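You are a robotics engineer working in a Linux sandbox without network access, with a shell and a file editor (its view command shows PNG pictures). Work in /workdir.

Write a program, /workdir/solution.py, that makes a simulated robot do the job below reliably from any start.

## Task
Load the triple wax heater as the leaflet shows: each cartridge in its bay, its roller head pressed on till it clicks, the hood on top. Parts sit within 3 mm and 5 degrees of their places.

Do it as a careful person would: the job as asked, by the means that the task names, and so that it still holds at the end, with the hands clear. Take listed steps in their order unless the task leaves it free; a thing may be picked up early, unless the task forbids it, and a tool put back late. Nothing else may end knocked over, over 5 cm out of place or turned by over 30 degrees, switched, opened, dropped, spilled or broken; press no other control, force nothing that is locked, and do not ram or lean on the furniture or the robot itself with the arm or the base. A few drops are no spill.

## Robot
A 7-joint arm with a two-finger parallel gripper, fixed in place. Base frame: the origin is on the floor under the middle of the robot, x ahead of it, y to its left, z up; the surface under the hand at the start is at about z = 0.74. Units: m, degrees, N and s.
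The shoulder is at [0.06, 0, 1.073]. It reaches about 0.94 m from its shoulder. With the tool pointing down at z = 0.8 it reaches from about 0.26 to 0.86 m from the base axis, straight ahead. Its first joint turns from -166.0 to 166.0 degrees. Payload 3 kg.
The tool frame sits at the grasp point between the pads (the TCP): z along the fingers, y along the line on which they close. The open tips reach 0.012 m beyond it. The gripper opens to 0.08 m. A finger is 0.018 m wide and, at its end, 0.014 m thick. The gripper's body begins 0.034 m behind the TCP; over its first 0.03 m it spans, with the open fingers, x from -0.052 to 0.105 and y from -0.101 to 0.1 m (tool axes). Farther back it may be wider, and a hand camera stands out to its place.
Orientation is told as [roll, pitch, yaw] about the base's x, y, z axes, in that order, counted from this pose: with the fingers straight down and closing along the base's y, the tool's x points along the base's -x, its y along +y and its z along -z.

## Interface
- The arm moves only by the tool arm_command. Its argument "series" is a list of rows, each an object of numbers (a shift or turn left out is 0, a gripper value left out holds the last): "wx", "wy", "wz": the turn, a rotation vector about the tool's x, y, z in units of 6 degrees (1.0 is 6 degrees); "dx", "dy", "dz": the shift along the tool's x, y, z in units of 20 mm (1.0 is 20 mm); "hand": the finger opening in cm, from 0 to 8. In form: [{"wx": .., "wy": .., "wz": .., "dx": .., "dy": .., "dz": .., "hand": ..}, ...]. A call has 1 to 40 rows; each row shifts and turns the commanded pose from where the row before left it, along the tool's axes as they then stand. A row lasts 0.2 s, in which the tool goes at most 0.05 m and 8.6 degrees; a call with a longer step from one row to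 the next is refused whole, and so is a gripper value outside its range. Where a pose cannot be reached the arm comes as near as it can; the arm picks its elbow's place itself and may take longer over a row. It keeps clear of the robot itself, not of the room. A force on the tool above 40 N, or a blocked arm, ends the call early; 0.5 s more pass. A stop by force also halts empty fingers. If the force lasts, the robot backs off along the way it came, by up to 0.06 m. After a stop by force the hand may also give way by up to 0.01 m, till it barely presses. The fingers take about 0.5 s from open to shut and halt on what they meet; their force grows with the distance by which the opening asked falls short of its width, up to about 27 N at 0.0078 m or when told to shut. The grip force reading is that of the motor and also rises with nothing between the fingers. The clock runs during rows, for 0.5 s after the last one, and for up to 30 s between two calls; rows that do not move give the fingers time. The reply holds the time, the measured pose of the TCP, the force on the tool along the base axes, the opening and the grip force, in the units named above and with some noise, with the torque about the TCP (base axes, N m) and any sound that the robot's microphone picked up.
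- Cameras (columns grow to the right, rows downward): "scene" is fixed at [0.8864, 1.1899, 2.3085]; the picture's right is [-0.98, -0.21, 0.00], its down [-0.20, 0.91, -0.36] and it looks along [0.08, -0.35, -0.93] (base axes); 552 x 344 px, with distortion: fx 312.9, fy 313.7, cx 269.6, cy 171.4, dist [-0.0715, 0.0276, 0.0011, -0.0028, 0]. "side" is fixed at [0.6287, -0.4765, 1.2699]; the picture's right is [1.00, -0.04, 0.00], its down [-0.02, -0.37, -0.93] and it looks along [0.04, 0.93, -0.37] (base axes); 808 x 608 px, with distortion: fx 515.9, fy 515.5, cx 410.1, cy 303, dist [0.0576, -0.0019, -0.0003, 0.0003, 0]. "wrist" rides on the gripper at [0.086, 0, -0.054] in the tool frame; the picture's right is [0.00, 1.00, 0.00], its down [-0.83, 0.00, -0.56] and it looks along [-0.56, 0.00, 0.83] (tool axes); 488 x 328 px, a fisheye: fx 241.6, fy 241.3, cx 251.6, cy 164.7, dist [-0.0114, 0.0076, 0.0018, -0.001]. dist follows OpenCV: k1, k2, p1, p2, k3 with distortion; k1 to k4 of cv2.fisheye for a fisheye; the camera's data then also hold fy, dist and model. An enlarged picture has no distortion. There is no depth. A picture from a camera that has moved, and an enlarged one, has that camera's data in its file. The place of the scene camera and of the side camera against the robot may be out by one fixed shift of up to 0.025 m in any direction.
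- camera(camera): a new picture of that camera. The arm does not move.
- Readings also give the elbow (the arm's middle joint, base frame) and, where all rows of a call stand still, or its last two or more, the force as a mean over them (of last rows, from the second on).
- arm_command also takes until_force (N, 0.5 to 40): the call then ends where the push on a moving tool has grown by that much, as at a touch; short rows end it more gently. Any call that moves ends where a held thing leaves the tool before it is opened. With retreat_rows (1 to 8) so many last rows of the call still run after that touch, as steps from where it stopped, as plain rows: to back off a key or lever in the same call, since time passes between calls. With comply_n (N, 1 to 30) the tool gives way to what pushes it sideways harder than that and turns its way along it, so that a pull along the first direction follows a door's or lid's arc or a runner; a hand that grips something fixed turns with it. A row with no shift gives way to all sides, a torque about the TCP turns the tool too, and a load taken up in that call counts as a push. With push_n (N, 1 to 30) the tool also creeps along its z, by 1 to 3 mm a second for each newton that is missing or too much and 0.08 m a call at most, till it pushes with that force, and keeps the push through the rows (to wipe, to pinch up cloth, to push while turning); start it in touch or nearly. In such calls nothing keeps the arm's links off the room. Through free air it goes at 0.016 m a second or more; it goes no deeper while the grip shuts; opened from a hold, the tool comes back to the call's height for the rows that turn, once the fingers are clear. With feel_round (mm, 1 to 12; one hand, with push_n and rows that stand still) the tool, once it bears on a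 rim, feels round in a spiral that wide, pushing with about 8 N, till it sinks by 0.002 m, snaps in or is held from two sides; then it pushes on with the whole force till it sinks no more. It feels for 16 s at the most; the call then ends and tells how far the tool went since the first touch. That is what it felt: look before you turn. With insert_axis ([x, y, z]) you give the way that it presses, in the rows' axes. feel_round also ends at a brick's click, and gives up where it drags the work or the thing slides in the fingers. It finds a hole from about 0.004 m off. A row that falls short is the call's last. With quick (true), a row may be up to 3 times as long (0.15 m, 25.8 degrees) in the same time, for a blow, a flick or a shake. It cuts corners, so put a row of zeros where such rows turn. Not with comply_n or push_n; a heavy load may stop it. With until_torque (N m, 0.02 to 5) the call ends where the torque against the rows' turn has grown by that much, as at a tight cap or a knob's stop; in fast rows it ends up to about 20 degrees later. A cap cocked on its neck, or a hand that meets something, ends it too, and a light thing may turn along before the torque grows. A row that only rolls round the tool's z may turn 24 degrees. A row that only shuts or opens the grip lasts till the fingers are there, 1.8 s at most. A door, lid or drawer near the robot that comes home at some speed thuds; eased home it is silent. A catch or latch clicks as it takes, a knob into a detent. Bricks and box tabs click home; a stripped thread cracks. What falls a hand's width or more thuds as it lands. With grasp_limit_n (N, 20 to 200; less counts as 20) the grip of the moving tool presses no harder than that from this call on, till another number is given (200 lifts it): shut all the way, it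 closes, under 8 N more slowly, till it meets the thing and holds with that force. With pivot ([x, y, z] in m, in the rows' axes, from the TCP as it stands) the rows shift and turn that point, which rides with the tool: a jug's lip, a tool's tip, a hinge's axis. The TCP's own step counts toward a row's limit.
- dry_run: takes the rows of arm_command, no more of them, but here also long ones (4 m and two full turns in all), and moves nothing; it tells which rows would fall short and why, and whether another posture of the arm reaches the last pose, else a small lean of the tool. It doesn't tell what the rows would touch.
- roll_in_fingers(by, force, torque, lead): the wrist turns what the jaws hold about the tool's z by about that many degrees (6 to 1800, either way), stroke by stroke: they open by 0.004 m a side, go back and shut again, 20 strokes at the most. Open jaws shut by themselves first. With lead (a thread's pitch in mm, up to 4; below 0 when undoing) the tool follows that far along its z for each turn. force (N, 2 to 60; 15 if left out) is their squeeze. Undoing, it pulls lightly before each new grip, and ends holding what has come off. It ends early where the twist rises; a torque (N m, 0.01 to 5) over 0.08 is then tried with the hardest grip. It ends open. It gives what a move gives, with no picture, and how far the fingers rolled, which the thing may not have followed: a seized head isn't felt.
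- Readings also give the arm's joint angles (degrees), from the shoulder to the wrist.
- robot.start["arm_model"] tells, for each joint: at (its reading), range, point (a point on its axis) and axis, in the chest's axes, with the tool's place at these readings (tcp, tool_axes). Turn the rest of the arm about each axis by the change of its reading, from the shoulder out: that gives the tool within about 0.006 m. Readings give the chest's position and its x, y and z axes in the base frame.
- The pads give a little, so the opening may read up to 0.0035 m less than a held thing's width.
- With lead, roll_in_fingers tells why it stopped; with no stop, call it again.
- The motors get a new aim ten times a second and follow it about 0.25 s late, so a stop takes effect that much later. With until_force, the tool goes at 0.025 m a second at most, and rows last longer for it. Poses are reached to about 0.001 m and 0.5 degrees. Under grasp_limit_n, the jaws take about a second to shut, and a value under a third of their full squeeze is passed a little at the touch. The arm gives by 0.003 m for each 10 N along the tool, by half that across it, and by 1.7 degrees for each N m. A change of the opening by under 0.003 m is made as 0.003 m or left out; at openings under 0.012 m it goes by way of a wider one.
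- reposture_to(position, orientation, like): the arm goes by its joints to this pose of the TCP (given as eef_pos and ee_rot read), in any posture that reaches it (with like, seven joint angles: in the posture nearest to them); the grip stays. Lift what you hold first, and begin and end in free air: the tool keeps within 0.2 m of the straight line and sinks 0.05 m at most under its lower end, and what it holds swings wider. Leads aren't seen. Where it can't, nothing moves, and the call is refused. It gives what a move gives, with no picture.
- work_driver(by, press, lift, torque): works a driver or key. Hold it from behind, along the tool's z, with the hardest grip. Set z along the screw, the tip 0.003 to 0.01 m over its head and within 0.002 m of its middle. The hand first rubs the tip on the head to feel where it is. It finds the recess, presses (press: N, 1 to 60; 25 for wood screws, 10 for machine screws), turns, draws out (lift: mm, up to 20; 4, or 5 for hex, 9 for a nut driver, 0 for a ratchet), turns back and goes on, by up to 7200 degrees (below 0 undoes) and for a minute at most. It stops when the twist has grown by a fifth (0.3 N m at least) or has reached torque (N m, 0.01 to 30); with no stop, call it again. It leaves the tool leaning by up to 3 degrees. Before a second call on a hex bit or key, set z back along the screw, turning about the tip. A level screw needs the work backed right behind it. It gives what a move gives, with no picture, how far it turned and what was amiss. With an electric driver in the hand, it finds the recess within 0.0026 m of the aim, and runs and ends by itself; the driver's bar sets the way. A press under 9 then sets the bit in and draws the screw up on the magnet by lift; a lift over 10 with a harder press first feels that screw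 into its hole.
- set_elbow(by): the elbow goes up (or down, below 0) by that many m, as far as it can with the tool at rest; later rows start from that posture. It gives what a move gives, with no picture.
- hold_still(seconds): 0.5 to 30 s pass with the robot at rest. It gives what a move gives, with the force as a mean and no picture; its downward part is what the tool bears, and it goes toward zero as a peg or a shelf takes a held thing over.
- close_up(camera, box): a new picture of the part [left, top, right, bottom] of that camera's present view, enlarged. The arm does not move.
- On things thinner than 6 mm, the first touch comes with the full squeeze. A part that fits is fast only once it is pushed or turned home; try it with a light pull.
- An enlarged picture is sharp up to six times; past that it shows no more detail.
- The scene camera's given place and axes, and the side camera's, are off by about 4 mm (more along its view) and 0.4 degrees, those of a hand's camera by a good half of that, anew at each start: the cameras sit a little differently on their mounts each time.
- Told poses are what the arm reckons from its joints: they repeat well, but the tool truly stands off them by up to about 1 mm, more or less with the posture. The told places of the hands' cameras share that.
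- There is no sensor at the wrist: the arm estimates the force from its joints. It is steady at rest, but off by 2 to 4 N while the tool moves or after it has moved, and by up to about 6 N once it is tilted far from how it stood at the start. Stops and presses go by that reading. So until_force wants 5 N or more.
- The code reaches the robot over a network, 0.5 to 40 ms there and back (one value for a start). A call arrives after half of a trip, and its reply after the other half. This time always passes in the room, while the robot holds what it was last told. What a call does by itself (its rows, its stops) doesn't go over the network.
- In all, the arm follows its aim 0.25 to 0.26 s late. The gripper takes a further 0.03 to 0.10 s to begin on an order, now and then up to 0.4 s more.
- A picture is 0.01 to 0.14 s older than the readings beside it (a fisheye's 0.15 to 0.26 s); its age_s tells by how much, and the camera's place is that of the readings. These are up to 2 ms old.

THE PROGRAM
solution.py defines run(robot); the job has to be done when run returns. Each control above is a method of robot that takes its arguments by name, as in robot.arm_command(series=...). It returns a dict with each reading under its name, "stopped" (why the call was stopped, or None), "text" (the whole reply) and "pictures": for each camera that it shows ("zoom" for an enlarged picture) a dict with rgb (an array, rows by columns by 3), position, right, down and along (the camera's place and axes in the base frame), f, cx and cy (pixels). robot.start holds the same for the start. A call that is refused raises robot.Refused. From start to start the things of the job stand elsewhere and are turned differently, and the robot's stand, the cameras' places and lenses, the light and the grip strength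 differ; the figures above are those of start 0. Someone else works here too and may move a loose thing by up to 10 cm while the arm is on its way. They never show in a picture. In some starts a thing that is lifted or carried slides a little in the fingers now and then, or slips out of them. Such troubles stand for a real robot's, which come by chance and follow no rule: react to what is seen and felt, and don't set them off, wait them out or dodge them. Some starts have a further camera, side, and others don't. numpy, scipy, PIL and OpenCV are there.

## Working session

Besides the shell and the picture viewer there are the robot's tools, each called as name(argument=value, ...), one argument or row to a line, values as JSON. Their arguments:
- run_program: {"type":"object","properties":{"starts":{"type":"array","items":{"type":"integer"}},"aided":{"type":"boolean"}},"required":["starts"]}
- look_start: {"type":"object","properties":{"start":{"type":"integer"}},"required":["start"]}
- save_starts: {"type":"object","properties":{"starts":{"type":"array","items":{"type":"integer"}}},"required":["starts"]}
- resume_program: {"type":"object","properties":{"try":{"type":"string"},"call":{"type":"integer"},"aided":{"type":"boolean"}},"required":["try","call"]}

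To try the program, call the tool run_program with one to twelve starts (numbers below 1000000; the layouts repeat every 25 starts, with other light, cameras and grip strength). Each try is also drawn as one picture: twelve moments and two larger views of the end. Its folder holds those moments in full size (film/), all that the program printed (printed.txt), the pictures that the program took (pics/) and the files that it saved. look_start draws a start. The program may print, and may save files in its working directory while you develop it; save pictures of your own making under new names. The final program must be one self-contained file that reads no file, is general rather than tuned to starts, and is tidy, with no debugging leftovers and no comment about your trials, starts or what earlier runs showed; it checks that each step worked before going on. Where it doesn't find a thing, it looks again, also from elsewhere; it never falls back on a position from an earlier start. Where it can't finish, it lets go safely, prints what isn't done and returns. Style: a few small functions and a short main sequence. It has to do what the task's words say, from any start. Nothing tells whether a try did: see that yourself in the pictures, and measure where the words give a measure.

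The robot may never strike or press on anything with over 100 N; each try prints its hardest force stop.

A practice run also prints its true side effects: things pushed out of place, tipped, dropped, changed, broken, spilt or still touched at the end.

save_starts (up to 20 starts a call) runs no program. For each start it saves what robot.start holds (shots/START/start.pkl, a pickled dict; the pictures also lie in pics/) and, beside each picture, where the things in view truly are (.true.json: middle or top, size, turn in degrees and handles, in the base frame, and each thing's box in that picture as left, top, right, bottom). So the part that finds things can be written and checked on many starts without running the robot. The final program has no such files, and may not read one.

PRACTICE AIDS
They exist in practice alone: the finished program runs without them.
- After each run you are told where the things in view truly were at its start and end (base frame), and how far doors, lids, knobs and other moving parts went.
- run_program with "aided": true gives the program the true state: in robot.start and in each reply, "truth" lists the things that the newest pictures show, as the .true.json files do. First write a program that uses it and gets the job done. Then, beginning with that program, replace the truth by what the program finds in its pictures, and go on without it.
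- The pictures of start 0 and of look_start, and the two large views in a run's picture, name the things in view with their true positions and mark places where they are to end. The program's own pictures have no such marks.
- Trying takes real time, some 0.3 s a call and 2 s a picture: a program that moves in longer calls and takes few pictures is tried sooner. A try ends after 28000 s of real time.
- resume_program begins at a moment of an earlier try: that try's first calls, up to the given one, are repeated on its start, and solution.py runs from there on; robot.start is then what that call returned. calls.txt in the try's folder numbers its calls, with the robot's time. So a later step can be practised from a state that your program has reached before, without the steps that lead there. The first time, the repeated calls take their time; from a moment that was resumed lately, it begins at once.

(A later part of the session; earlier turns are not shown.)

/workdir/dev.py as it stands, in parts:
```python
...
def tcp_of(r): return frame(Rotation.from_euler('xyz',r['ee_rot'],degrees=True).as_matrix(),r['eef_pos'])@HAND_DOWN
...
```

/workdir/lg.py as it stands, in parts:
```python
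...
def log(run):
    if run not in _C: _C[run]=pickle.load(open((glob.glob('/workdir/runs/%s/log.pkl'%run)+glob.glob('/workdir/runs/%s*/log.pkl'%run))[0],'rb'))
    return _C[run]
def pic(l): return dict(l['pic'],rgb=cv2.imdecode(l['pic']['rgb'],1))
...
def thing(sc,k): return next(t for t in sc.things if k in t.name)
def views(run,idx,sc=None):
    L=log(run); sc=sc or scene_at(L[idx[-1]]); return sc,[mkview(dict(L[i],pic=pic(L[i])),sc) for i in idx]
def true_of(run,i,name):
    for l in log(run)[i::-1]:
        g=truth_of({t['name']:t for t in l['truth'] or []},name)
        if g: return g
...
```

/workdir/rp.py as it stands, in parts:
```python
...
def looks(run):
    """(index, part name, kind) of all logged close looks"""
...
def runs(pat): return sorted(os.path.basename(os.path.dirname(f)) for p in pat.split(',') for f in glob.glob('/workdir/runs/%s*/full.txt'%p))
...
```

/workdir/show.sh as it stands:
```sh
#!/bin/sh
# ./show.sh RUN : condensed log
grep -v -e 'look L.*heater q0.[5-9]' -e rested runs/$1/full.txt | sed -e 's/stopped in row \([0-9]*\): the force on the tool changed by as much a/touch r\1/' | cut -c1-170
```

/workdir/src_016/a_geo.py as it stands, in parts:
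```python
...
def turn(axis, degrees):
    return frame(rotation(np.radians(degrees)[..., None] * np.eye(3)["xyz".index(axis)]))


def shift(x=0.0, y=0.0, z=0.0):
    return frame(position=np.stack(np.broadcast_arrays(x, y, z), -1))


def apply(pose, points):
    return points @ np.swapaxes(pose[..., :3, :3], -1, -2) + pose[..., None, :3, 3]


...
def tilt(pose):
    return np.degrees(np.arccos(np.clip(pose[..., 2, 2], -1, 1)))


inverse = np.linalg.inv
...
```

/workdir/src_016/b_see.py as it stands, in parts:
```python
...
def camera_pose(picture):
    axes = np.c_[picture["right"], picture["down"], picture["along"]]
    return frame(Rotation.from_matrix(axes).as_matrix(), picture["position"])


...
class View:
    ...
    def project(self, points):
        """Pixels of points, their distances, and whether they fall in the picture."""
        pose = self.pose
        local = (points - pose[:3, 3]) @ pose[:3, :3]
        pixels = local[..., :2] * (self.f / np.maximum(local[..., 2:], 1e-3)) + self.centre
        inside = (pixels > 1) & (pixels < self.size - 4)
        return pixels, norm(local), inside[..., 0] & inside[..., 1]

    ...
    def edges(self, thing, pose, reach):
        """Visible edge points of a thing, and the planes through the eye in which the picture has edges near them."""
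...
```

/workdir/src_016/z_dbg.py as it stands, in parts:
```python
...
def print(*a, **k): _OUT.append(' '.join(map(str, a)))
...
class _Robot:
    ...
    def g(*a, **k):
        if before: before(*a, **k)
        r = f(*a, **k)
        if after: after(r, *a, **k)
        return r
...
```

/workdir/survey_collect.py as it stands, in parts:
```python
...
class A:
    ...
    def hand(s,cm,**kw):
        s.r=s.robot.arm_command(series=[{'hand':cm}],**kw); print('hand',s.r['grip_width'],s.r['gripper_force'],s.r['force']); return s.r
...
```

```bash
cd /workdir && for s in 6 7 10 13; do echo == $s; ./show.sh 016_start$s | grep -v '^         ' | grep -v 'look L' | cut -c1-140; done
```

```text
== 6
[  55] survey #42 mount [-1.6  1.6  0.1 -0.2 -0.1 -0.1]
[  81] TAKE #48 honey cartridge t0 c1.0 w25/45 l3>3 SEAT q [  1.  29.  28. 111. -22.  47. -49.]
[  90]    holds 25 36.1
[ 137]   #61 [] touch r7 [-1.9, -1.3, 1.6]
[ 142]    let go #61 off [-2.1 -0.7 -0.6] [-0.  -0.   0.1] [-1.9, -1.3, 1.6]
[ 146]    seat L33 honey cartridge True q0.74 0.79 dz 1.0 click False
[ 146] SEATED honey cartridge
[ 160] TAKE #70 rose cartridge t0 c1.0 w25/45 l3>3 SEAT q [-10.  26.  27. 114. -18.  46.  -7.]
[ 168]    holds 25 36.1
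[ 184]   #83 [] touch r8 [-1.8, -1.4, 2.9]
[ 189]    let go #83 off [-1.  -1.1 -1. ] [0.1 0.1 0.4] [-1.8, -1.4, 2.9]
[ 192]    seat L41 rose cartridge True q0.80 0.81 dz 0.2 click False
[ 192] SEATED rose cartridge
[ 206] TAKE #92 aloe cartridge t0 c1.0 w25/45 l3>3 SEAT q [ 11.  30.  30. 111. -18.  46.  55.]
[ 214]    holds 25 35.8
[ 228]   #105 [] touch r8 [-3.8, 0.9, 4.6]
[ 233]    let go #105 off [-1.5 -0.6 -0.5] [-0.   0.4  0.1] [-3.8, 0.9, 4.6]
[ 237]    seat L49 aloe cartridge True q0.54 0.89 dz -0.4 click False
[ 237] SEATED aloe cartridge
[ 258] TAKE #115 narrow head t0 c11.8 w54/63 l48>45 t3 [ 0.4  -0.26] q [-35.  24.  13. 131. 144.  23.  14.]
[ 266]    holds 53 36.2
[ 275]   #125 [] touch r4 [1.6, 0.1, 1.0]
[ 277]    let go #125 off [ 0.4 -0.5  1.7] [-0.  -0.   0.1] [1.6, 0.1, 1.0]
[ 294] TAKE #133 narrow head t0 c2.0 w24/44 l6>6 SEAT q [-38.  14.   1. 147.  -9.  23. -29.]
[ 302]    holds 23 36.0
[ 321]   #146 ['heard: snap'] touch r3 [0.6, -1.6, 2.1]
[ 323]    let go #146 off [ 0.9 -0.4 -0.2] [-0.1  0.1 -0.2] [0.6, -1.6, 2.1]
[ 326]    seat L61 narrow head True q0.79 0.81 dz -0.0 click True
[ 326] SEATED narrow head
[ 352] TAKE #156 hood t0 c7.2 w20/40 l3>3 t0 [ 0.44 -0.3 ] q [-27.  33.   3.  99.  -1.  52.  21.]
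[ 360]    holds 19 35.8
[ 373]    let go #166 off [-0.8  0.2 -0.3] [ 0.3  0.3 -0.1] [1.1, -0.2, 1.7]
[ 386] TAKE #174 wide head t111 c24.4 w54/74 l15>26 t100 [0.44 0.26] q [-39.  40.  -2.  96.  10.  58.  26.]
[ 394]    holds 54 35.8
[ 409]   #185 [] touch r4 [-0.3, -2.8, 2.1]
[ 412]    let go #185 off [0.3 0.9 0.2] [ 0.3 -0.2  0.2] [-0.3, -2.8, 2.1]
[ 427] TAKE #192 wide head t111 c13.8 w54/74 l36>57 t18 [0.44 0.26] q [ -39.   40.   57.  137.   -1.   35. -114.]
[ 435]    holds 53 35.8
[ 435] elbow [-43.1, 38.0, 61.4, 137.4, -0.1, 37.7, -113.2] -> [-9.9, 20.8, 31.6, 135.6, 34.2, 44.1, -137.5] None
[ 447]   #203 [] touch r4 [0.0, -2.6, 3.4]
[ 449]    let go #203 off [-0.6  0.7  1. ] [0.4 0.  0. ] [0.0, -2.6, 3.4]
[ 468] TAKE #211 wide head t0 c2.0 w24/44 l6>6 SEAT q [ 32.  18.   3. 140.   2.  28.  13.]
[ 476]    holds 23 36.4
[ 494]   #224 ['heard: snap'] touch r3 [1.3, -0.6, 0.1]
[ 496]    let go #224 off [0.1 0.3 0.6] [ 0.1  0.  -0.1] [1.3, -0.6, 0.1]
[ 499]    seat L81 wide head True q0.70 0.82 dz 0.7 click True
[ 499] SEATED wide head
[ 514] TAKE #234 medium head t111 c23.9 w54/74 l6>17 t100 [0.44 0.26] q [ -7.  33. -18. 112.  14.  43. -10.]
[ 522]    holds 54 36.1
[ 534]   #244 [] touch r4 [2.3, -1.3, 1.3]
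[ 536]    let go #244 off [-0.2  0.1  0. ] [-0.1 -0.4  0.2] [2.3, -1.3, 1.3]
[ 550] TAKE #251 medium head t110 c13.8 w54/74 l35>57 t18 [0.44 0.22] q [  -9.   21.   33.  142.   54.   30. -138.]
[ 558]    holds 53 35.5
[ 569]   #261 [] touch r4 [0.3, -1.2, 1.7]
[ 572]    let go #261 off [0.1 0.6 1.2] [-0.4 -0.1 -0.1] [0.3, -1.2, 1.7]
[ 591] TAKE #269 medium head t0 c1.9 w24/44 l6>6 SEAT q [ 29.  16.   1. 144.   6.  25.  25.]
[ 599]    holds 23 35.8
[ 617]   #282 ['heard: snap'] touch r3 [0.2, -1.3, 3.0]
[ 619]    let go #282 off [-0.5  0.7 -0.3] [-0.2  0.1  0.2] [0.2, -1.3, 3.0]
[ 622]    seat L97 medium head True q0.75 0.84 dz -0.2 click True
[ 622] SEATED medium head
[ 641] TAKE #292 hood t0 c1.4 w20/40 l3>3 SEAT q [ -8.  10. -30. 138.   8.  36.  -4.]
[ 649]    holds 20 36.5
[ 683]   #305 [] touch r3 [2.1, -2.2, -1.0]
[ 685]    let go #305 off [-0.9 -0.9 -1.1] [ 0.2  0.4 -0.3] [2.1, -2.2, -1.0]
[ 688]    seat L105 hood True q0.61 0.79 dz -0.2 click False
[ 688] SEATED hood
The heater is loaded.
== 7
[  70] survey #43 mount [-0.2  0.3  2.3 -0.4  0.   0. ]
[ 143] TAKE #49 honey cartridge t0 c1.4 w25/45 l0>0 SEAT q [ 57.  30.  12. 106.  -8.  45. -66.]
[ 150]    holds 25 45.0
[ 162]   #62 [] touch r8 [-4.0, -3.0, 4.0]
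[ 166]    let go #62 off [ 0.1  0.4 -0.4] [-0.1 -0.3  0.1] [-4.0, -3.0, 4.0]
[ 170]    seat L34 honey cartridge True q0.77 0.86 dz -0.2 click False
[ 170] SEATED honey cartridge
[ 181] TAKE #71 rose cartridge t0 c0.9 w25/45 l3>3 SEAT q [ 55.  40.  10.  89.  -5.  51. -69.]
[ 188]   #75 [] stopped in row 4: the held thing left the tool; the commande [0.5, -0.3, -1.2]
Looking again: the rose cartridge slipped out of the fingers.
[ 234] survey #98 mount [-0.2  0.3  2.3 -0.4  0.   0. ]
[ 251] TAKE #104 rose cartridge t0 c0.9 w25/45 l3>3 SEAT q [ 51.  39.  13.  91.  -8.  50. -68.]
[ 259]    holds 25 44.9
[ 272]   #117 [] touch r7 [0.2, 0.4, -0.4]
[ 276]    let go #117 off [-0.3  0.5 -0.4] [ 0.1 -0.1  0.1] [0.2, 0.4, -0.4]
[ 279]    seat L51 rose cartridge True q0.79 0.86 dz -0.6 click False
[ 279] SEATED rose cartridge
[ 291] TAKE #126 aloe cartridge t0 c1.0 w25/45 l3>3 SEAT q [  57.   33.   28.  106.  -16.   47. -108.]
[ 299]    holds 25 44.8
[ 313]   #139 [] touch r7 [-2.4, -1.6, 1.2]
[ 318]    let go #139 off [ 0.1 -0.6 -0. ] [-0.2  0.2 -0. ] [-2.4, -1.6, 1.2]
[ 321]    seat L59 aloe cartridge True q0.72 0.89 dz -0.1 click False
[ 321] SEATED aloe cartridge
[ 336] TAKE #149 wide head t129 c23.1 w54/74 l4>26 t100 [0.64 0.1 ] q [ 24.  40.  -9. 100.   8.  36. -45.]
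[ 344]    holds 54 45.0
[ 353]    let go #159 off [ 0.3  0.1 -0.2] [ 0.1 -0.  -0. ] [0.4, -1.3, 1.7]
[ 369] TAKE #166 wide head t111 c14.1 w54/74 l36>57 t18 [0.64 0.06] q [ -13.   33.   14.  116.   46.   42. -129.]
[ 377]    holds 53 45.0
[ 390]    let go #176 off [0.2 0.3 0.6] [0.1 0.2 0. ] [-0.5, -0.6, 4.1]
[ 406] TAKE #184 wide head t0 c1.4 w24/44 l3>3 SEAT q [ 15.  31.  -8. 117.   6.  35. -17.]
[ 414]    holds 23 45.0
[ 435]   #197 ['heard: snap'] stopped in row 3: the force on the tool passed its limit at  [0.5, -0.6, 0.8]
[ 437]    let go #197 off [ 0.1 -0.1 -0.4] [-0.2  0.3  0.1] [0.5, -0.6, 0.8]
[ 441]    seat L75 wide head True q0.76 0.80 dz 0.5 click True
[ 441] SEATED wide head
[ 461] TAKE #207 medium head t0 c10.8 w54/74 l18>18 t0 [0.64 0.1 ] q [ 17.  37.   8. 112.   7.  15. -29.]
[ 469]    holds 53 45.1
[ 480]    let go #217 off [ 0.1  0.6 -0.4] [ 0.1 -0.  -0.1] [-1.1, -2.5, 0.6]
[ 495] TAKE #225 medium head t0 c1.4 w24/44 l0>0 SEAT q [  8.  31.   2. 119.  -2.  31. -29.]
[ 503]    holds 23 44.8
[ 519]   #238 ['heard: snap'] touch r4 [-1.1, -3.2, 3.0]
[ 521]    let go #238 off [-0.2 -0.5 -0.2] [ 0.1 -0.  -0. ] [-1.1, -3.2, 3.0]
[ 524]    seat L87 medium head True q0.81 0.88 dz -0.3 click True
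[ 524] SEATED medium head
[ 540] TAKE #248 hood t0 c7.3 w20/40 l0>0 t0 [0.64 0.1 ] q [  12.   58.   18.   57.  -16.   67. -108.]
[ 547]    holds 19 45.4
[ 560]    let go #258 off [-0.2  0.   0.6] [-0.3  0.  -0. ] [0.4, -0.4, 0.9]
[ 577] TAKE #266 narrow head t110 c20.3 w54/74 l47>36 t27 [0.44 0.26] q [ 27.  64.   2.  56.  -2. 108.   1.]
[ 585]    holds 53 44.6
[ 600]    let go #276 off [-0.4 -0.1  0.3] [ 0.1  0.1 -0. ] [0.0, -1.2, 5.2]
[ 616] TAKE #284 narrow head t0 c1.9 w24/44 l6>6 SEAT q [  16.   19.   15.  141.   -8.   28. -162.]
[ 624]    holds 23 45.0
[ 640]   #297 ['heard: snap'] stopped in row 3: the force on the tool passed its limit at  [-0.5, -1.0, 1.9]
[ 642]    let go #297 off [ 0.  -0.  -0.1] [0.1 0.  0.2] [-0.5, -1.0, 1.9]
[ 646]    seat L103 narrow head True q0.82 0.83 dz 0.2 click True
[ 646] SEATED narrow head
[ 668] TAKE #307 hood t0 c1.2 w20/40 l0>0 SEAT q [   4.   22.    6.  119.   -3.   39. -133.]
[ 675]    holds 19 44.9
[ 730]   #326 [] touch r3 [0.8, -1.3, 2.1]
[ 732]    let go #326 off [ 0.8  0.3 -1.8] [ 0.3 -0.1  0.1] [0.8, -1.3, 2.1]
[ 735]    seat L115 hood True q0.44 0.83 dz -2.1 click False
[ 735] SEATED hood
The heater is loaded.
== 10
[  18] elbow [75.6, 27.9, 39.3, 79.3, -13.8, 78.5, 97.8] -> [86.8, 24.7, 23.8, 79.5, -6.1, 77.6, 93.6] None
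[  57] survey #44 mount [-0.5 -0.4 -1.3 -0.   0.2  0.1]
[ 104] TAKE #50 honey cartridge t0 c4.5 w25/45 l18>18 SEAT q [ 67.  66.  11.  44.   6.  62. -66.]
[ 112]    holds 25 43.2
[ 126]   #63 [] touch r7 [-1.3, -2.2, 3.2]
[ 131]    let go #63 off [-0.7 -0.4 -0.2] [0.  0.1 0.1] [-1.3, -2.2, 3.2]
[ 134]    seat L34 honey cartridge True q0.76 0.88 dz -0.4 click False
[ 134] SEATED honey cartridge
[ 146] TAKE #73 rose cartridge t90 c23.3 w56/76 l6>6 t90 [0.12 0.66] q [ 70.  58.  11.  69.  -4.  55. -97.]
[ 154]    holds 56 42.7
[ 168]    let go #83 off [ 0.5  0.1 -0.5] [-0.1 -0.1 -0.2] [-0.1, -1.4, 1.0]
[ 179] TAKE #90 rose cartridge t90 c8.6 w56/76 l30>60 t0 [0.16 0.66] q [ 79.  55. -11.  74.  36.  72.  44.]
[ 187]    holds 56 42.7
[ 201]    let go #100 off [-0.   0.2 -0.3] [-0.1 -0.1  0.2] [-0.3, 1.7, 1.3]
[ 219] TAKE #108 rose cartridge t0 c0.8 w25/45 l3>3 SEAT q [88. 35. -8. 97.  6. 51. -2.]
[ 227]    holds 25 43.0
[ 239]   #121 [] touch r8 [-4.2, -4.6, 4.4]
[ 244]    let go #121 off [-0.2 -0.8 -0.5] [-0.  -0.2  0.1] [-4.2, -4.6, 4.4]
[ 248]    seat L50 rose cartridge True q0.80 0.87 dz -0.1 click False
[ 248] SEATED rose cartridge
[ 264] TAKE #131 aloe cartridge t0 c7.0 w56/76 l21>21 t0 [0.16 0.66] q [ 80.  58.   4.  64.   7.  40. -29.]
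[ 272]    holds 56 43.1
[ 282]    let go #141 off [-0.9 -0.2 -0.8] [-0.2  0.3 -0. ] [-0.6, 0.8, -0.1]
[ 300] TAKE #149 aloe cartridge t0 c0.9 w25/45 l3>3 SEAT q [80. 35.  1. 97. -1. 51.  2.]
[ 308]    holds 25 42.3
[ 321]   #162 [] touch r8 [-3.3, -4.9, 2.1]
[ 326]    let go #162 off [ 1.2  1.  -0.7] [ 0.2 -0.   0.1] [-3.3, -4.9, 2.1]
[ 330]    seat L62 aloe cartridge True q0.53 0.81 dz -0.5 click False
[ 330] SEATED aloe cartridge
[ 350] TAKE #172 wide head t89 c19.1 w54/74 l26>36 t27 [0.6  0.22] q [ 33.  58. -12.  65.  10.  84.  -9.]
[ 358]    holds 54 43.6
[ 358]   #178 [] stopped in row 23: the held thing left the tool; the command [0.8, 1.5, -1.9]
Looking again: the wide head slipped out of the fingers.
[ 386] elbow [75.4, 27.8, 39.4, 79.2, -13.7, 78.6, 97.9] -> [87.5, 24.5, 22.8, 79.6, -5.5, 77.5, 93.3] None
[ 404] survey #199 mount [-0.5 -0.4 -1.3 -0.   0.2  0.1]
[ 418] TAKE #205 wide head t110 c14.4 w54/74 l53>36 t21 [0.6  0.18] q [ 53.  41. -18. 106. -28.  74. -33.]
[ 427]    holds 54 43.2
[ 439]    let go #215 off [ 0.5  0.2 -0.3] [ 0.1 -0.1  0.3] [0.0, 0.0, 0.6]
[ 457] TAKE #223 wide head t0 c1.4 w24/44 l3>3 SEAT q [ 36.  31. -18. 120.  14.  34. -31.]
[ 465]    holds 23 43.2
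[ 483]   #236 ['heard: snap'] touch r4 [-2.8, -4.7, 5.3]
[ 486]    let go #236 off [-0.3 -0.8 -0.1] [ 0.  -0.1 -0. ] [-2.8, -4.7, 5.3]
[ 489]    seat L82 wide head True q0.66 0.77 dz 1.3 click True
[ 489] SEATED wide head
[ 510] TAKE #247 narrow head t90 c11.5 w54/74 l54>33 t3 [0.4  0.38] q [  53.   43.  -14.   99. -141.   16.  -22.]
[ 518]    holds 53 43.1
[ 531]    let go #257 off [ 0.2 -0.4 -0.2] [-0.1  0.  -0.1] [0.2, 1.1, 3.5]
[ 550] TAKE #265 narrow head t0 c1.6 w24/44 l3>3 SEAT q [ 54.  23.  -6. 133.   1.  26. -30.]
[ 558]    holds 23 42.9
[ 578]   #278 ['heard: snap'] touch r4 [-3.2, -4.3, 6.0]
[ 581]    let go #278 off [ 0.8 -0.4 -0.4] [ 0.1  0.  -0.1] [-3.2, -4.3, 6.0]
[ 584]    seat L94 narrow head True q0.76 0.77 dz -0.2 click True
[ 584] SEATED narrow head
[ 606] TAKE #289 medium head t111 c17.1 w54/74 l30>57 t24 [0.52 0.3 ] q [  23.   56.   21.   71.  -19.   86. -177.]
[ 614]    holds 53 43.3
[ 614]   #295 [] stopped in row 40: the held thing left the tool; the command [0.0, 1.2, -1.2]
Looking again: the medium head slipped out of the fingers.
[ 666] survey #318 mount [-0.5 -0.4 -1.3 -0.   0.2  0.1]
[ 681] TAKE #324 medium head t111 c14.0 w54/74 l36>57 t18 [0.44 0.34] q [  21.   32.   22.  120.   22.   54. -141.]
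[ 689]    holds 53 43.2
[ 699]   #334 [] touch r4 [-1.5, -4.3, 4.0]
[ 702]    let go #334 off [-0.5  0.7  0.7] [ 0.   0.1 -0.2] [-1.5, -4.3, 4.0]
[ 720] TAKE #342 medium head t0 c1.7 w24/44 l3>3 SEAT q [ 43.  23.  -0. 133.   0.  28.   2.]
[ 727]    holds 23 43.5
[ 752]   #355 ['heard: snap'] stopped in row 3: the force on the tool passed its limit at  [-0.5, -1.0, 2.4]
[ 754]    let go #355 off [-1.  -0.7  0.2] [ 0.  -0.  -0.4] [-0.5, -1.0, 2.4]
[ 758]    seat L115 medium head True q0.73 0.81 dz -0.4 click True
[ 758] SEATED medium head
[ 777] TAKE #365 hood t0 c1.6 w20/40 l6>6 SEAT q [  14.   59.   24.   58.  -24.   61. -164.]
[ 785]    holds 19 42.7
[ 812]   #378 [] touch r3 [0.1, -0.6, 1.4]
[ 814]    let go #378 off [-1.2 -0.6 -1.6] [-0.2  0.4  0.3] [0.1, -0.6, 1.4]
[ 817]    seat L123 hood True q0.63 0.83 dz -1.0 click False
[ 817] SEATED hood
The heater is loaded.
== 13
[  61] survey #41 mount [-0.9  1.   3.7 -0.3  0.1  0.1]
[ 108] TAKE #47 honey cartridge t0 c0.9 w25/45 l0>0 SEAT q [ 80.  28.  -4. 109.   3.  43.  39.]
[ 116]    holds 25 24.9
[ 131]   #60 [] touch r8 [-5.0, -1.4, -0.4]
[ 136]    let go #60 off [ 1.3 -0.4 -0.8] [-0.  -0.1  0. ] [-5.0, -1.4, -0.4]
[ 140]    seat L32 honey cartridge True q0.75 0.89 dz 0.2 click False
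[ 140] SEATED honey cartridge
[ 151] TAKE #69 rose cartridge t0 c0.9 w25/45 l3>3 SEAT q [ 72.  42.   2.  84.  -5.  56. -60.]
[ 159]    holds 25 25.1
[ 171]   #82 [] touch r8 [-5.3, -0.6, -0.4]
[ 175]    let go #82 off [-0.6  0.2 -0.4] [-0.   0.  -0.2] [-5.3, -0.6, -0.4]
[ 179]    seat L40 rose cartridge True q0.80 0.88 dz 0.3 click False
[ 179] SEATED rose cartridge
[ 192] TAKE #91 aloe cartridge t0 c1.1 w25/45 l3>3 SEAT q [89. 54.  2. 63. -2. 66. -8.]
[ 200]    holds 25 24.8
[ 213]   #104 [] touch r8 [-3.7, -2.2, 0.0]
[ 218]    let go #104 off [ 1.5 -0.7 -0.9] [-0.1 -0.2 -0.1] [-3.7, -2.2, 0.0]
[ 221]    seat L48 aloe cartridge True q0.62 0.86 dz -0.3 click False
[ 221] SEATED aloe cartridge
[ 238] TAKE #114 wide head t111 c17.6 w54/74 l48>36 t27 [0.56 0.1 ] q [ 55.  42. -33. 113. -57.  31. -52.]
[ 246]    holds 54 24.7
[ 257]    let go #124 off [ 0.9  0.2 -0.2] [ 0.1 -0.3 -0. ] [-2.2, -0.3, -0.7]
[ 273] TAKE #132 wide head t0 c1.6 w24/44 l3>3 SEAT q [ 28.  24. -16. 132.  11.  27. -37.]
[ 281]    holds 24 25.2
[ 300]   #145 ['heard: snap'] touch r3 [-1.4, -1.2, 1.8]
[ 302]    let go #145 off [-0.4  0.3 -0.3] [-0.   0.6 -0.2] [-1.4, -1.2, 1.8]
[ 306]    seat L60 wide head True q0.70 0.79 dz 1.2 click True
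[ 306] SEATED wide head
[ 319] TAKE #155 narrow head t91 c10.6 w54/74 l34>51 t6 [0.44 0.22] q [  17.   31.   15.  118.   34.   48. -133.]
[ 327]    holds 54 25.3
[ 336]   #165 [] touch r4 [-0.9, 1.5, -1.5]
[ 339]    let go #165 off [-0.2  1.3  1.2] [ 0.1 -0.1 -0.1] [-0.9, 1.5, -1.5]
[ 357] TAKE #173 narrow head t0 c1.9 w24/44 l6>6 SEAT q [ 48.  16. -16. 144.  14.  27.  -0.]
[ 366]    holds 24 25.4
[ 389]   #186 ['heard: snap'] touch r3 [-0.5, -0.9, -1.3]
[ 391]    let go #186 off [-0.3 -0.4 -0.2] [0.3 0.  0.2] [-0.5, -0.9, -1.3]
[ 394]    seat L72 narrow head True q0.79 0.83 dz 0.0 click True
[ 394] SEATED narrow head
[ 420] TAKE #200 medium head t111 c23.3 w54/74 l3>14 t100 [0.52 0.14] q [ 37.  31.  -3. 114.   5.  37.  27.]
[ 428]    holds 54 25.1
[ 439]    let go #210 off [-0.4  0.  -0.2] [ 0.1  0.2 -0.4] [-0.9, 0.8, -2.0]
[ 452] TAKE #217 medium head t110 c14.0 w54/74 l35>57 t18 [0.52 0.14] q [ -17.   21.   24.  139.   59.   32. -138.]
[ 460]    holds 54 24.3
[ 470]   #227 [] touch r4 [-1.7, 1.5, -1.5]
[ 473]    let go #227 off [ 0.3 -0.3  1.2] [-0.2 -0.2  0.1] [-1.7, 1.5, -1.5]
[ 491] TAKE #235 medium head t0 c1.7 w24/44 l6>6 SEAT q [ 10.  20.   7. 136.  -5.  30.   2.]
[ 498]    holds 24 25.1
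[ 517]   #248 ['heard: snap'] touch r4 [-1.6, -2.9, 0.1]
[ 519]    let go #248 off [-0.4 -0.8 -0.9] [-0.1  0.1  0.4] [-1.6, -2.9, 0.1]
[ 523]    seat L90 medium head True q0.70 0.78 dz -0.0 click True
[ 523] SEATED medium head
[ 545] TAKE #258 hood t8 c1.4 w20/40 l8>0 SEAT q [  15.   58.   23.   56.  -21.   77. -102.]
[ 553]    holds 20 25.4
Looking again: the heater is not as expected.
[ 574]   #270 [] touch r6 [-0.7, -0.9, 0.0]
[ 578]    let go #270 off [277.2 124.5 -79.3] [ 0.2 -0.3  7. ] [-0.7, -0.9, 0.0]
[ 582] elbow [47.4, 32.1, 44.2, 110.1, -29.0, 49.1, -33.4] -> [67.0, 25.5, 22.4, 111.3, -12.9, 45.3, -43.6] None
[ 628] survey #301 mount [-0.9  1.   3.7 -0.3  0.1  0.1]
[ 675] TAKE #307 hood t0 c1.2 w20/40 l0>0 SEAT q [ 82.  27.   7. 111.  -4.  42.  71.]
[ 683]    holds 20 25.2
[ 741]   #327 [] touch r2 [-0.7, 0.9, -3.3]
[ 754]   #333 [] touch r3 [-1.9, 0.7, 0.2]
[ 756]    let go #333 off [-0.6  0.3 -0.9] [-0.1  0.   0. ] [-1.9, 0.7, 0.2]
[ 759]    seat L119 hood True q0.64 0.83 dz -1.7 click False
[ 759] SEATED hood
The heater is loaded.
```

```bash
cd /workdir
cat > t15.py <<'E'
from rp import *
for r in runs(sys.argv[1]):
  L=log(r)
  for run,i,name,kind in looks(r):
    if kind!='held' or name!=sys.argv[2]: continue
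    l=L[i-1]; g=true_of(run,i-1,name); h=true_of(run,i-1,'heater'); H=shift(*h['centre'])@turn('z',h['yaw'])
    c=apply(inverse(H),np.array([g['centre']]))[0]*1e3
    if abs(c[1])>20: continue
    n=L[min(i,len(L)-1)]; hand=tcp_of(l['r'])
    p=hand@inverse((n['held'] or l['held'])[1]); e=inverse(n['poses']['heater'])@p; ec=(e@np.r_[0,0,g['size'][2]/2,1])[:3]*1e3; eb=e[:3,3]*1e3
    cam=(inverse(H)@camera_pose(l['pic']))[:3,3]*1e3
    print(run,i,'true',c.round(1),'yaw %.1f tilt %.1f'%((g['yaw']-h['yaw']+90)%180-90,g['tilt']),'| est',(ec-[0,0,42]).round(1),'bottom',eb[:2].round(1),'yaw %.1f tilt %.1f'%((np.degrees(np.arctan2(e[1,0],e[0,0]))+90)%180-90,tilt(e)),'| cam',cam.round(0))
E
python3 t15.py 015,016 hood
```

```text
015_start2 130 true [  0.4   1.3 163. ] yaw 0.0 tilt 1.0 | est [  0.7   0.8 161.9] bottom [0.5 1. ] yaw 0.0 tilt 0.3 | cam [ 81. -24. 266.]
015_start2 132 true [ 0.  0. 98.] yaw 0.0 tilt 1.0 | est [ 1.3 -0.2 96.8] bottom [ 1.8 -0.3] yaw 0.0 tilt 0.6 | cam [ 80. -25. 200.]
015_start2 134 true [-1.3 -1.8 98. ] yaw 0.0 tilt 0.0 | est [-0.4 -0.5 96.7] bottom [-0.5 -0.5] yaw 0.1 tilt 0.1 | cam [ 80. -26. 199.]
015_start3 109 true [  1.7   1.1 166. ] yaw 0.0 tilt 0.0 | est [  1.5   0.6 165.5] bottom [1.3 0.7] yaw 0.2 tilt 0.3 | cam [ 42. -68. 275.]
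015_start3 111 true [ 0.8  0.5 98. ] yaw 0.0 tilt 0.0 | est [ 0.6  0.7 97. ] bottom [0.7 0.6] yaw 0.1 tilt 0.2 | cam [ 40. -68. 207.]
015_start4 111 true [ -2.1   0.9 166. ] yaw 0.0 tilt 0.0 | est [ -1.9  -0.2 165.3] bottom [-1.9 -0.3] yaw -0.6 tilt 0.2 | cam [ 44.  78. 262.]
015_start4 113 true [ 0.9  2.1 98. ] yaw 0.0 tilt 0.0 | est [ 0.8  0.5 97.5] bottom [0.9 0.3] yaw -0.1 tilt 0.2 | cam [ 45.  79. 194.]
016_start10 119 true [  0.3  -1.4 165. ] yaw 0.0 tilt 0.0 | est [ -0.3  -1.1 163.6] bottom [-0.2 -1.5] yaw -0.0 tilt 0.5 | cam [-21. -77. 275.]
016_start10 121 true [ 0.8 -0.5 99. ] yaw 0.0 tilt 0.0 | est [ 0.1  0.3 97.2] bottom [0.  0.2] yaw 0.0 tilt 0.1 | cam [-20. -77. 208.]Traceback (most recent call last):
    m, n = a.shape[-2:]
    ^^^^
ValueError: not enough values to unpack (expected 2, got 0)

During handling of the above exception, another exception occurred:

Traceback (most recent call last):
  File "/workdir/t15.py", line 10, in <module>
    p=hand@inverse((n['held'] or l['held'])[1]); e=inverse(n['poses']['heater'])@p; ec=(e@np.r_[0,0,g['size'][2]/2,1])[:3]*1e3; eb=e[:3,3]*1e3
                                                   ~~~~~~~^^^^^^^^^^^^^^^^^^^^^^
numpy.linalg.LinAlgError: 0-dimensional array given. Array must be at least two-dimensional
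```

```bash
cd /workdir && sed -i "s/n=L\[min(i,len(L)-1)\]; hand/n=L[min(i,len(L)-1)]; n=l if n['poses']['heater'] is None else n; hand/" t15.py && python3 t15.py 016 hood; python3 - <<'E'
from lg import *
L=log('016_start21'); print(L[124]['truth'])
E
```

```text
016_start10 119 true [  0.3  -1.4 165. ] yaw 0.0 tilt 0.0 | est [ -0.3  -1.1 163.6] bottom [-0.2 -1.5] yaw -0.0 tilt 0.5 | cam [-21. -77. 275.]
016_start10 121 true [ 0.8 -0.5 99. ] yaw 0.0 tilt 0.0 | est [ 0.1  0.3 97.2] bottom [0.  0.2] yaw 0.0 tilt 0.1 | cam [-20. -77. 208.]
016_start13 94 true [ -2.1   0.6 165. ] yaw 0.0 tilt 1.0 | est [ -1.2   0.7 162.7] bottom [-1.4  0.4] yaw 0.1 tilt 0.4 | cam [-88.   1. 265.]
016_start13 109 true [ 1.00e-01 -2.80e+00  1.67e+02] yaw 0.0 tilt 1.0 | est [ -0.   -2.6 165.5] bottom [-0.4 -2.8] yaw 0.0 tilt 0.5 | cam [-43. -76. 268.]
016_start13 111 true [ 0.  0. 98.] yaw 0.0 tilt 0.0 | est [ 0.9  2.1 96.2] bottom [1.3 2.7] yaw -0.7 tilt 0.8 | cam [-44. -73. 199.]
016_start13 113 true [-1.3 -2.9 99. ] yaw 1.0 tilt 1.0 | est [-1.1 -1.4 98.4] bottom [-1.4 -1.4] yaw 0.9 tilt 0.3 | cam [-43. -75. 201.]
016_start13 115 true [ 0.  -1.4 98. ] yaw 0.0 tilt 1.0 | est [ 1.3  1.1 95.8] bottom [1.8 1.1] yaw -0.5 tilt 0.6 | cam [-44. -73. 199.]
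016_start13 117 true [-0.7 -0.7 99. ] yaw 0.0 tilt 0.0 | est [-0.1  0.3 96.6] bottom [-0.1  0.3] yaw -0.0 tilt 0.1 | cam [-43. -74. 201.]
016_start21 119 true [ -0.   0. 165.] yaw 0.0 tilt 0.0 | est [-8.000e-01  1.000e-01  1.648e+02] bottom [-0.9  0.4] yaw -0.1 tilt 0.4 | cam [-61. -60. 266.]
016_start21 121 true [-0.2 -1.  98. ] yaw 0.0 tilt 0.0 | est [-1.3  0.4 97.3] bottom [-0.7  2. ] yaw -0.2 tilt 2.0 | cam [-61. -59. 199.]
016_start21 123 true [ 1.8 -1.3 98. ] yaw 1.0 tilt 3.0 | est [ 0.5 -0.8 97. ] bottom [ 0.4 -2. ] yaw 0.3 tilt 1.4 | cam [-58. -57. 201.]
016_start21 125 true [ 1.  -0.2 97. ] yaw 0.0 tilt 1.0 | est [-0.   0.3 96.9] bottom [0.2 0.7] yaw -0.1 tilt 0.6 | cam [-59. -58. 199.]
016_start21 127 true [ 2.  -0.3 98. ] yaw 0.0 tilt 1.0 | est [ 0.8  0.1 97.6] bottom [1.2 0.3] yaw -0.2 tilt 0.5 | cam [-58. -58. 201.]
016_start21 129 true [ 1.  -0.2 98. ] yaw 0.0 tilt 1.0 | est [ 0.3  0.4 97.4] bottom [0.4 1. ] yaw -0.2 tilt 0.7 | cam [-58. -57. 202.]
016_start21 131 true [ 2.  -0.3 98. ] yaw 1.0 tilt 2.0 | est [ 0.3 -0.1 97.4] bottom [ 0.1 -0.1] yaw 0.3 tilt 0.3 | cam [-57. -56. 203.]
016_start21 141 true [  0.8  -1.1 166. ] yaw 0.0 tilt 1.0 | est [  0.4  -1.4 165.4] bottom [ 0.2 -2.2] yaw 0.3 tilt 1.0 | cam [ 84.  22. 266.]
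016_start21 143 true [-0.2 -1.  97. ] yaw -1.0 tilt 0.0 | est [-2.9 -2.5 95.2] bottom [-3.2 -3.3] yaw -0.4 tilt 1.0 | cam [ 82.  20. 199.]
016_start21 145 true [ 2.3  1.7 99. ] yaw 0.0 tilt 1.0 | est [-0.1 -0.1 97.4] bottom [-0.1 -0.3] yaw 0.1 tilt 0.3 | cam [ 85.  21. 202.]
016_start21 147 true [  3.3   1.5 100. ] yaw 0.0 tilt 1.0 | est [ 1.   0.7 97.9] bottom [0.8 1. ] yaw -0.3 tilt 0.4 | cam [ 85.  21. 202.]
016_start21 149 true [ 2.3  1.7 99. ] yaw -1.0 tilt 1.0 | est [ 0.   0.3 97.3] bottom [-0.   0.3] yaw -0.4 tilt 0.1 | cam [ 84.  21. 202.]
016_start21 151 true [ 1.1  0.8 99. ] yaw 0.0 tilt 1.0 | est [-0.3 -0.2 97.2] bottom [-0.4 -0.3] yaw -0.1 tilt 0.1 | cam [ 83.  21. 202.]
016_start21 161 true [ -0.   0. 166.] yaw 0.0 tilt 0.0 | est [ -2.3  -1.9 164.6] bottom [-2.6 -2.8] yaw -0.0 tilt 1.1 | cam [ 84.  22. 267.]
016_start21 163 true [ 3.3  1.5 99. ] yaw 0.0 tilt 1.0 | est [ 0.4 -0.6 97. ] bottom [ 0.4 -0.9] yaw 0.0 tilt 0.3 | cam [ 86.  22. 200.]
016_start21 165 true [ 2.1  0.7 99. ] yaw 0.0 tilt 1.0 | est [-0.6 -0.5 97.4] bottom [-1. -1.] yaw 0.0 tilt 0.7 | cam [ 85.  22. 201.]
016_start21 167 true [  2.3   1.7 100. ] yaw 0.0 tilt 1.0 | est [ 1.8  1.6 99.1] bottom [1.3 1.8] yaw 0.2 tilt 0.6 | cam [ 85.  23. 201.]
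016_start21 169 true [-0.  0. 97.] yaw -1.0 tilt 1.0 | est [ 0.7  0.1 97.4] bottom [0.7 0.3] yaw -0.2 tilt 0.1 | cam [ 83.  20. 200.]
016_start21 171 true [-1.   0.2 96. ] yaw 0.0 tilt 0.0 | est [-0.4  0.7 95.5] bottom [1.1 2.2] yaw -0.0 tilt 2.5 | cam [ 82.  21. 199.]
016_start21 173 true [-0.  0. 98.] yaw 0.0 tilt 2.0 | est [ 0.5  0.3 96.9] bottom [1.8 0.9] yaw -0.1 tilt 1.8 | cam [ 85.  23. 198.]
016_start21 175 true [-1.1 -0.8 98. ] yaw 0.0 tilt 4.0 | est [ 0.1 -0.7 96.3] bottom [ 0.4 -0.9] yaw -0.1 tilt 0.4 | cam [ 87.  24. 195.]
016_start6 101 true [  0.   0. 165.] yaw 1.0 tilt 1.0 | est [ -0.4   0.  163.6] bottom [ 0.3 -0.3] yaw -0.1 tilt 0.9 | cam [-42. -70. 270.]
016_start6 103 true [ 0.  0. 98.] yaw 0.0 tilt 0.0 | est [-0.  1. 97.] bottom [0.1 1. ] yaw -0.2 tilt 0.2 | cam [-41. -71. 203.]
016_start7 107 true [-1.00e-01 -1.40e+00  1.67e+02] yaw 0.0 tilt 1.0 | est [ -0.7  -3.2 165. ] bottom [ 0.5 -5.2] yaw 0.7 tilt 2.8 | cam [ 82. -24. 267.]
016_start7 109 true [ 0.1  1.4 98. ] yaw 0.0 tilt 2.0 | est [-1.   1.8 96.8] bottom [-2.4  3.3] yaw 0.4 tilt 2.4 | cam [ 85. -26. 196.]
016_start7 111 true [ 2.1 -0.9 99. ] yaw -1.0 tilt 0.0 | est [ 1.8 -1.8 97.1] bottom [ 3.3 -3.3] yaw -0.1 tilt 2.6 | cam [ 83. -25. 199.]
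016_start7 113 true [ 0.1  1.4 99. ] yaw -1.0 tilt 2.0 | est [ 0.6  0.2 97.3] bottom [0.8 0.3] yaw -0.1 tilt 0.2 | cam [ 85. -27. 196.]
[{'name': 'triple wax heater', 'centre': [0.385, 0.498, 0.782], 'size': [0.236, 0.08, 0.085], 'yaw': 9.0, 'tilt': 0, 'foot_top_z': [0.74, 0.825]}, {'name': 'honey wax cartridge', 'centre': [0.32, 0.488, 0.809], 'size': [0.056, 0.025, 0.108], 'yaw': -171.0, 'tilt': 0, 'foot_top_z': [0.755, 0.863]}, {'name': 'rose wax cartridge', 'centre': [0.386, 0.499, 0.809], 'size': [0.056, 0.025, 0.108], 'yaw': 9.0, 'tilt': 0, 'foot_top_z': [0.755, 0.863]}, {'name': 'aloe wax cartridge', 'centre': [0.45, 0.508, 0.809], 'size': [0.056, 0.025, 0.108], 'yaw': 9.0, 'tilt': 0, 'foot_top_z': [0.755, 0.863]}, {'name': 'clear hood', 'centre': [0.386, 0.498, 0.879], 'size': [0.216, 0.05, 0.096], 'yaw': -171.0, 'tilt': 1, 'foot_top_z': [0.83, 0.929]}, {'name': 'wide roller head', 'centre': [0.32, 0.488, 0.87], 'size': [0.054, 0.024, 0.035], 'yaw': -171.0, 'tilt': 0, 'foot_top_z': [0.853, 0.888]}, {'name': 'narrow roller head', 'centre': [0.386, 0.499, 0.871], 'size': [0.054, 0.024, 0.035], 'yaw': 9.0, 'tilt': 0, 'foot_top_z': [0.853, 0.888]}, {'name': 'medium roller head', 'centre': [0.45, 0.508, 0.87], 'size': [0.054, 0.024, 0.035], 'yaw': -171.0, 'tilt': 0, 'foot_top_z': [0.853, 0.888]}, {'name': 'wax heater leaflet', 'centre': [0.587, 0.676, 0.873], 'size': [0.42, 0.193, 0.265], 'yaw': -43.0, 'tilt': 0, 'foot_top_z': [0.74, 1.005]}, {'name': 'roller head board', 'centre': [0.602, 0.354, 0.744], 'size': [0.25, 0.16, 0.009], 'yaw': -46.0, 'tilt': 0, 'foot_top_z': [0.74, 0.749]}, {'name': 'cartridge board', 'centre': [0.202, 0.732, 0.752], 'size': [0.25, 0.08, 0.025], 'yaw': -45.0, 'tilt': 0, 'foot_top_z': [0.74, 0.765]}]
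```

```bash
cd /workdir && cat > t16.py <<'E'
from rp import *
def tile(run,i,name='hood',size=760):
    L=log(run); sc,V=views(run,[i-2,i-1]); p=thing(sc,name); n=L[i]; pose=tcp_of(L[i-1]['r'])@inverse(n['held'][1]) if n['held'] else p.pose
    v=V[1]; im=cv2.cvtColor(pic(L[i-1])['rgb'],cv2.COLOR_RGB2BGR); print(im.shape)
    o=im.copy(); Q,N,ok=v.edges(p,pose,0.002)
    for u,k in zip(v.project(Q)[0],ok): cv2.circle(o,tuple(int(round(a*16)) for a in u),24,(0,200,255) if k else (0,0,255),-1,cv2.LINE_AA,4)
    return cv2.resize(o,(size,size*im.shape[0]//im.shape[1]))
T=[tile(*a) for a in eval(sys.argv[1])]; h=max(t.shape[0] for t in T); T=[np.pad(t,((0,h-t.shape[0]),(0,0),(0,0))) for t in T]
cv2.imwrite('v/a.png',np.vstack([np.hstack(T[k:k+2]) for k in range(0,len(T),2)]))
E
python3 t16.py "[('016_start21',121),('016_start21',143),('016_start7',107),('016_start13',111)]"
```

```text
(488, 488, 3)
(488, 488, 3)
(488, 488, 3)
(488, 488, 3)
```

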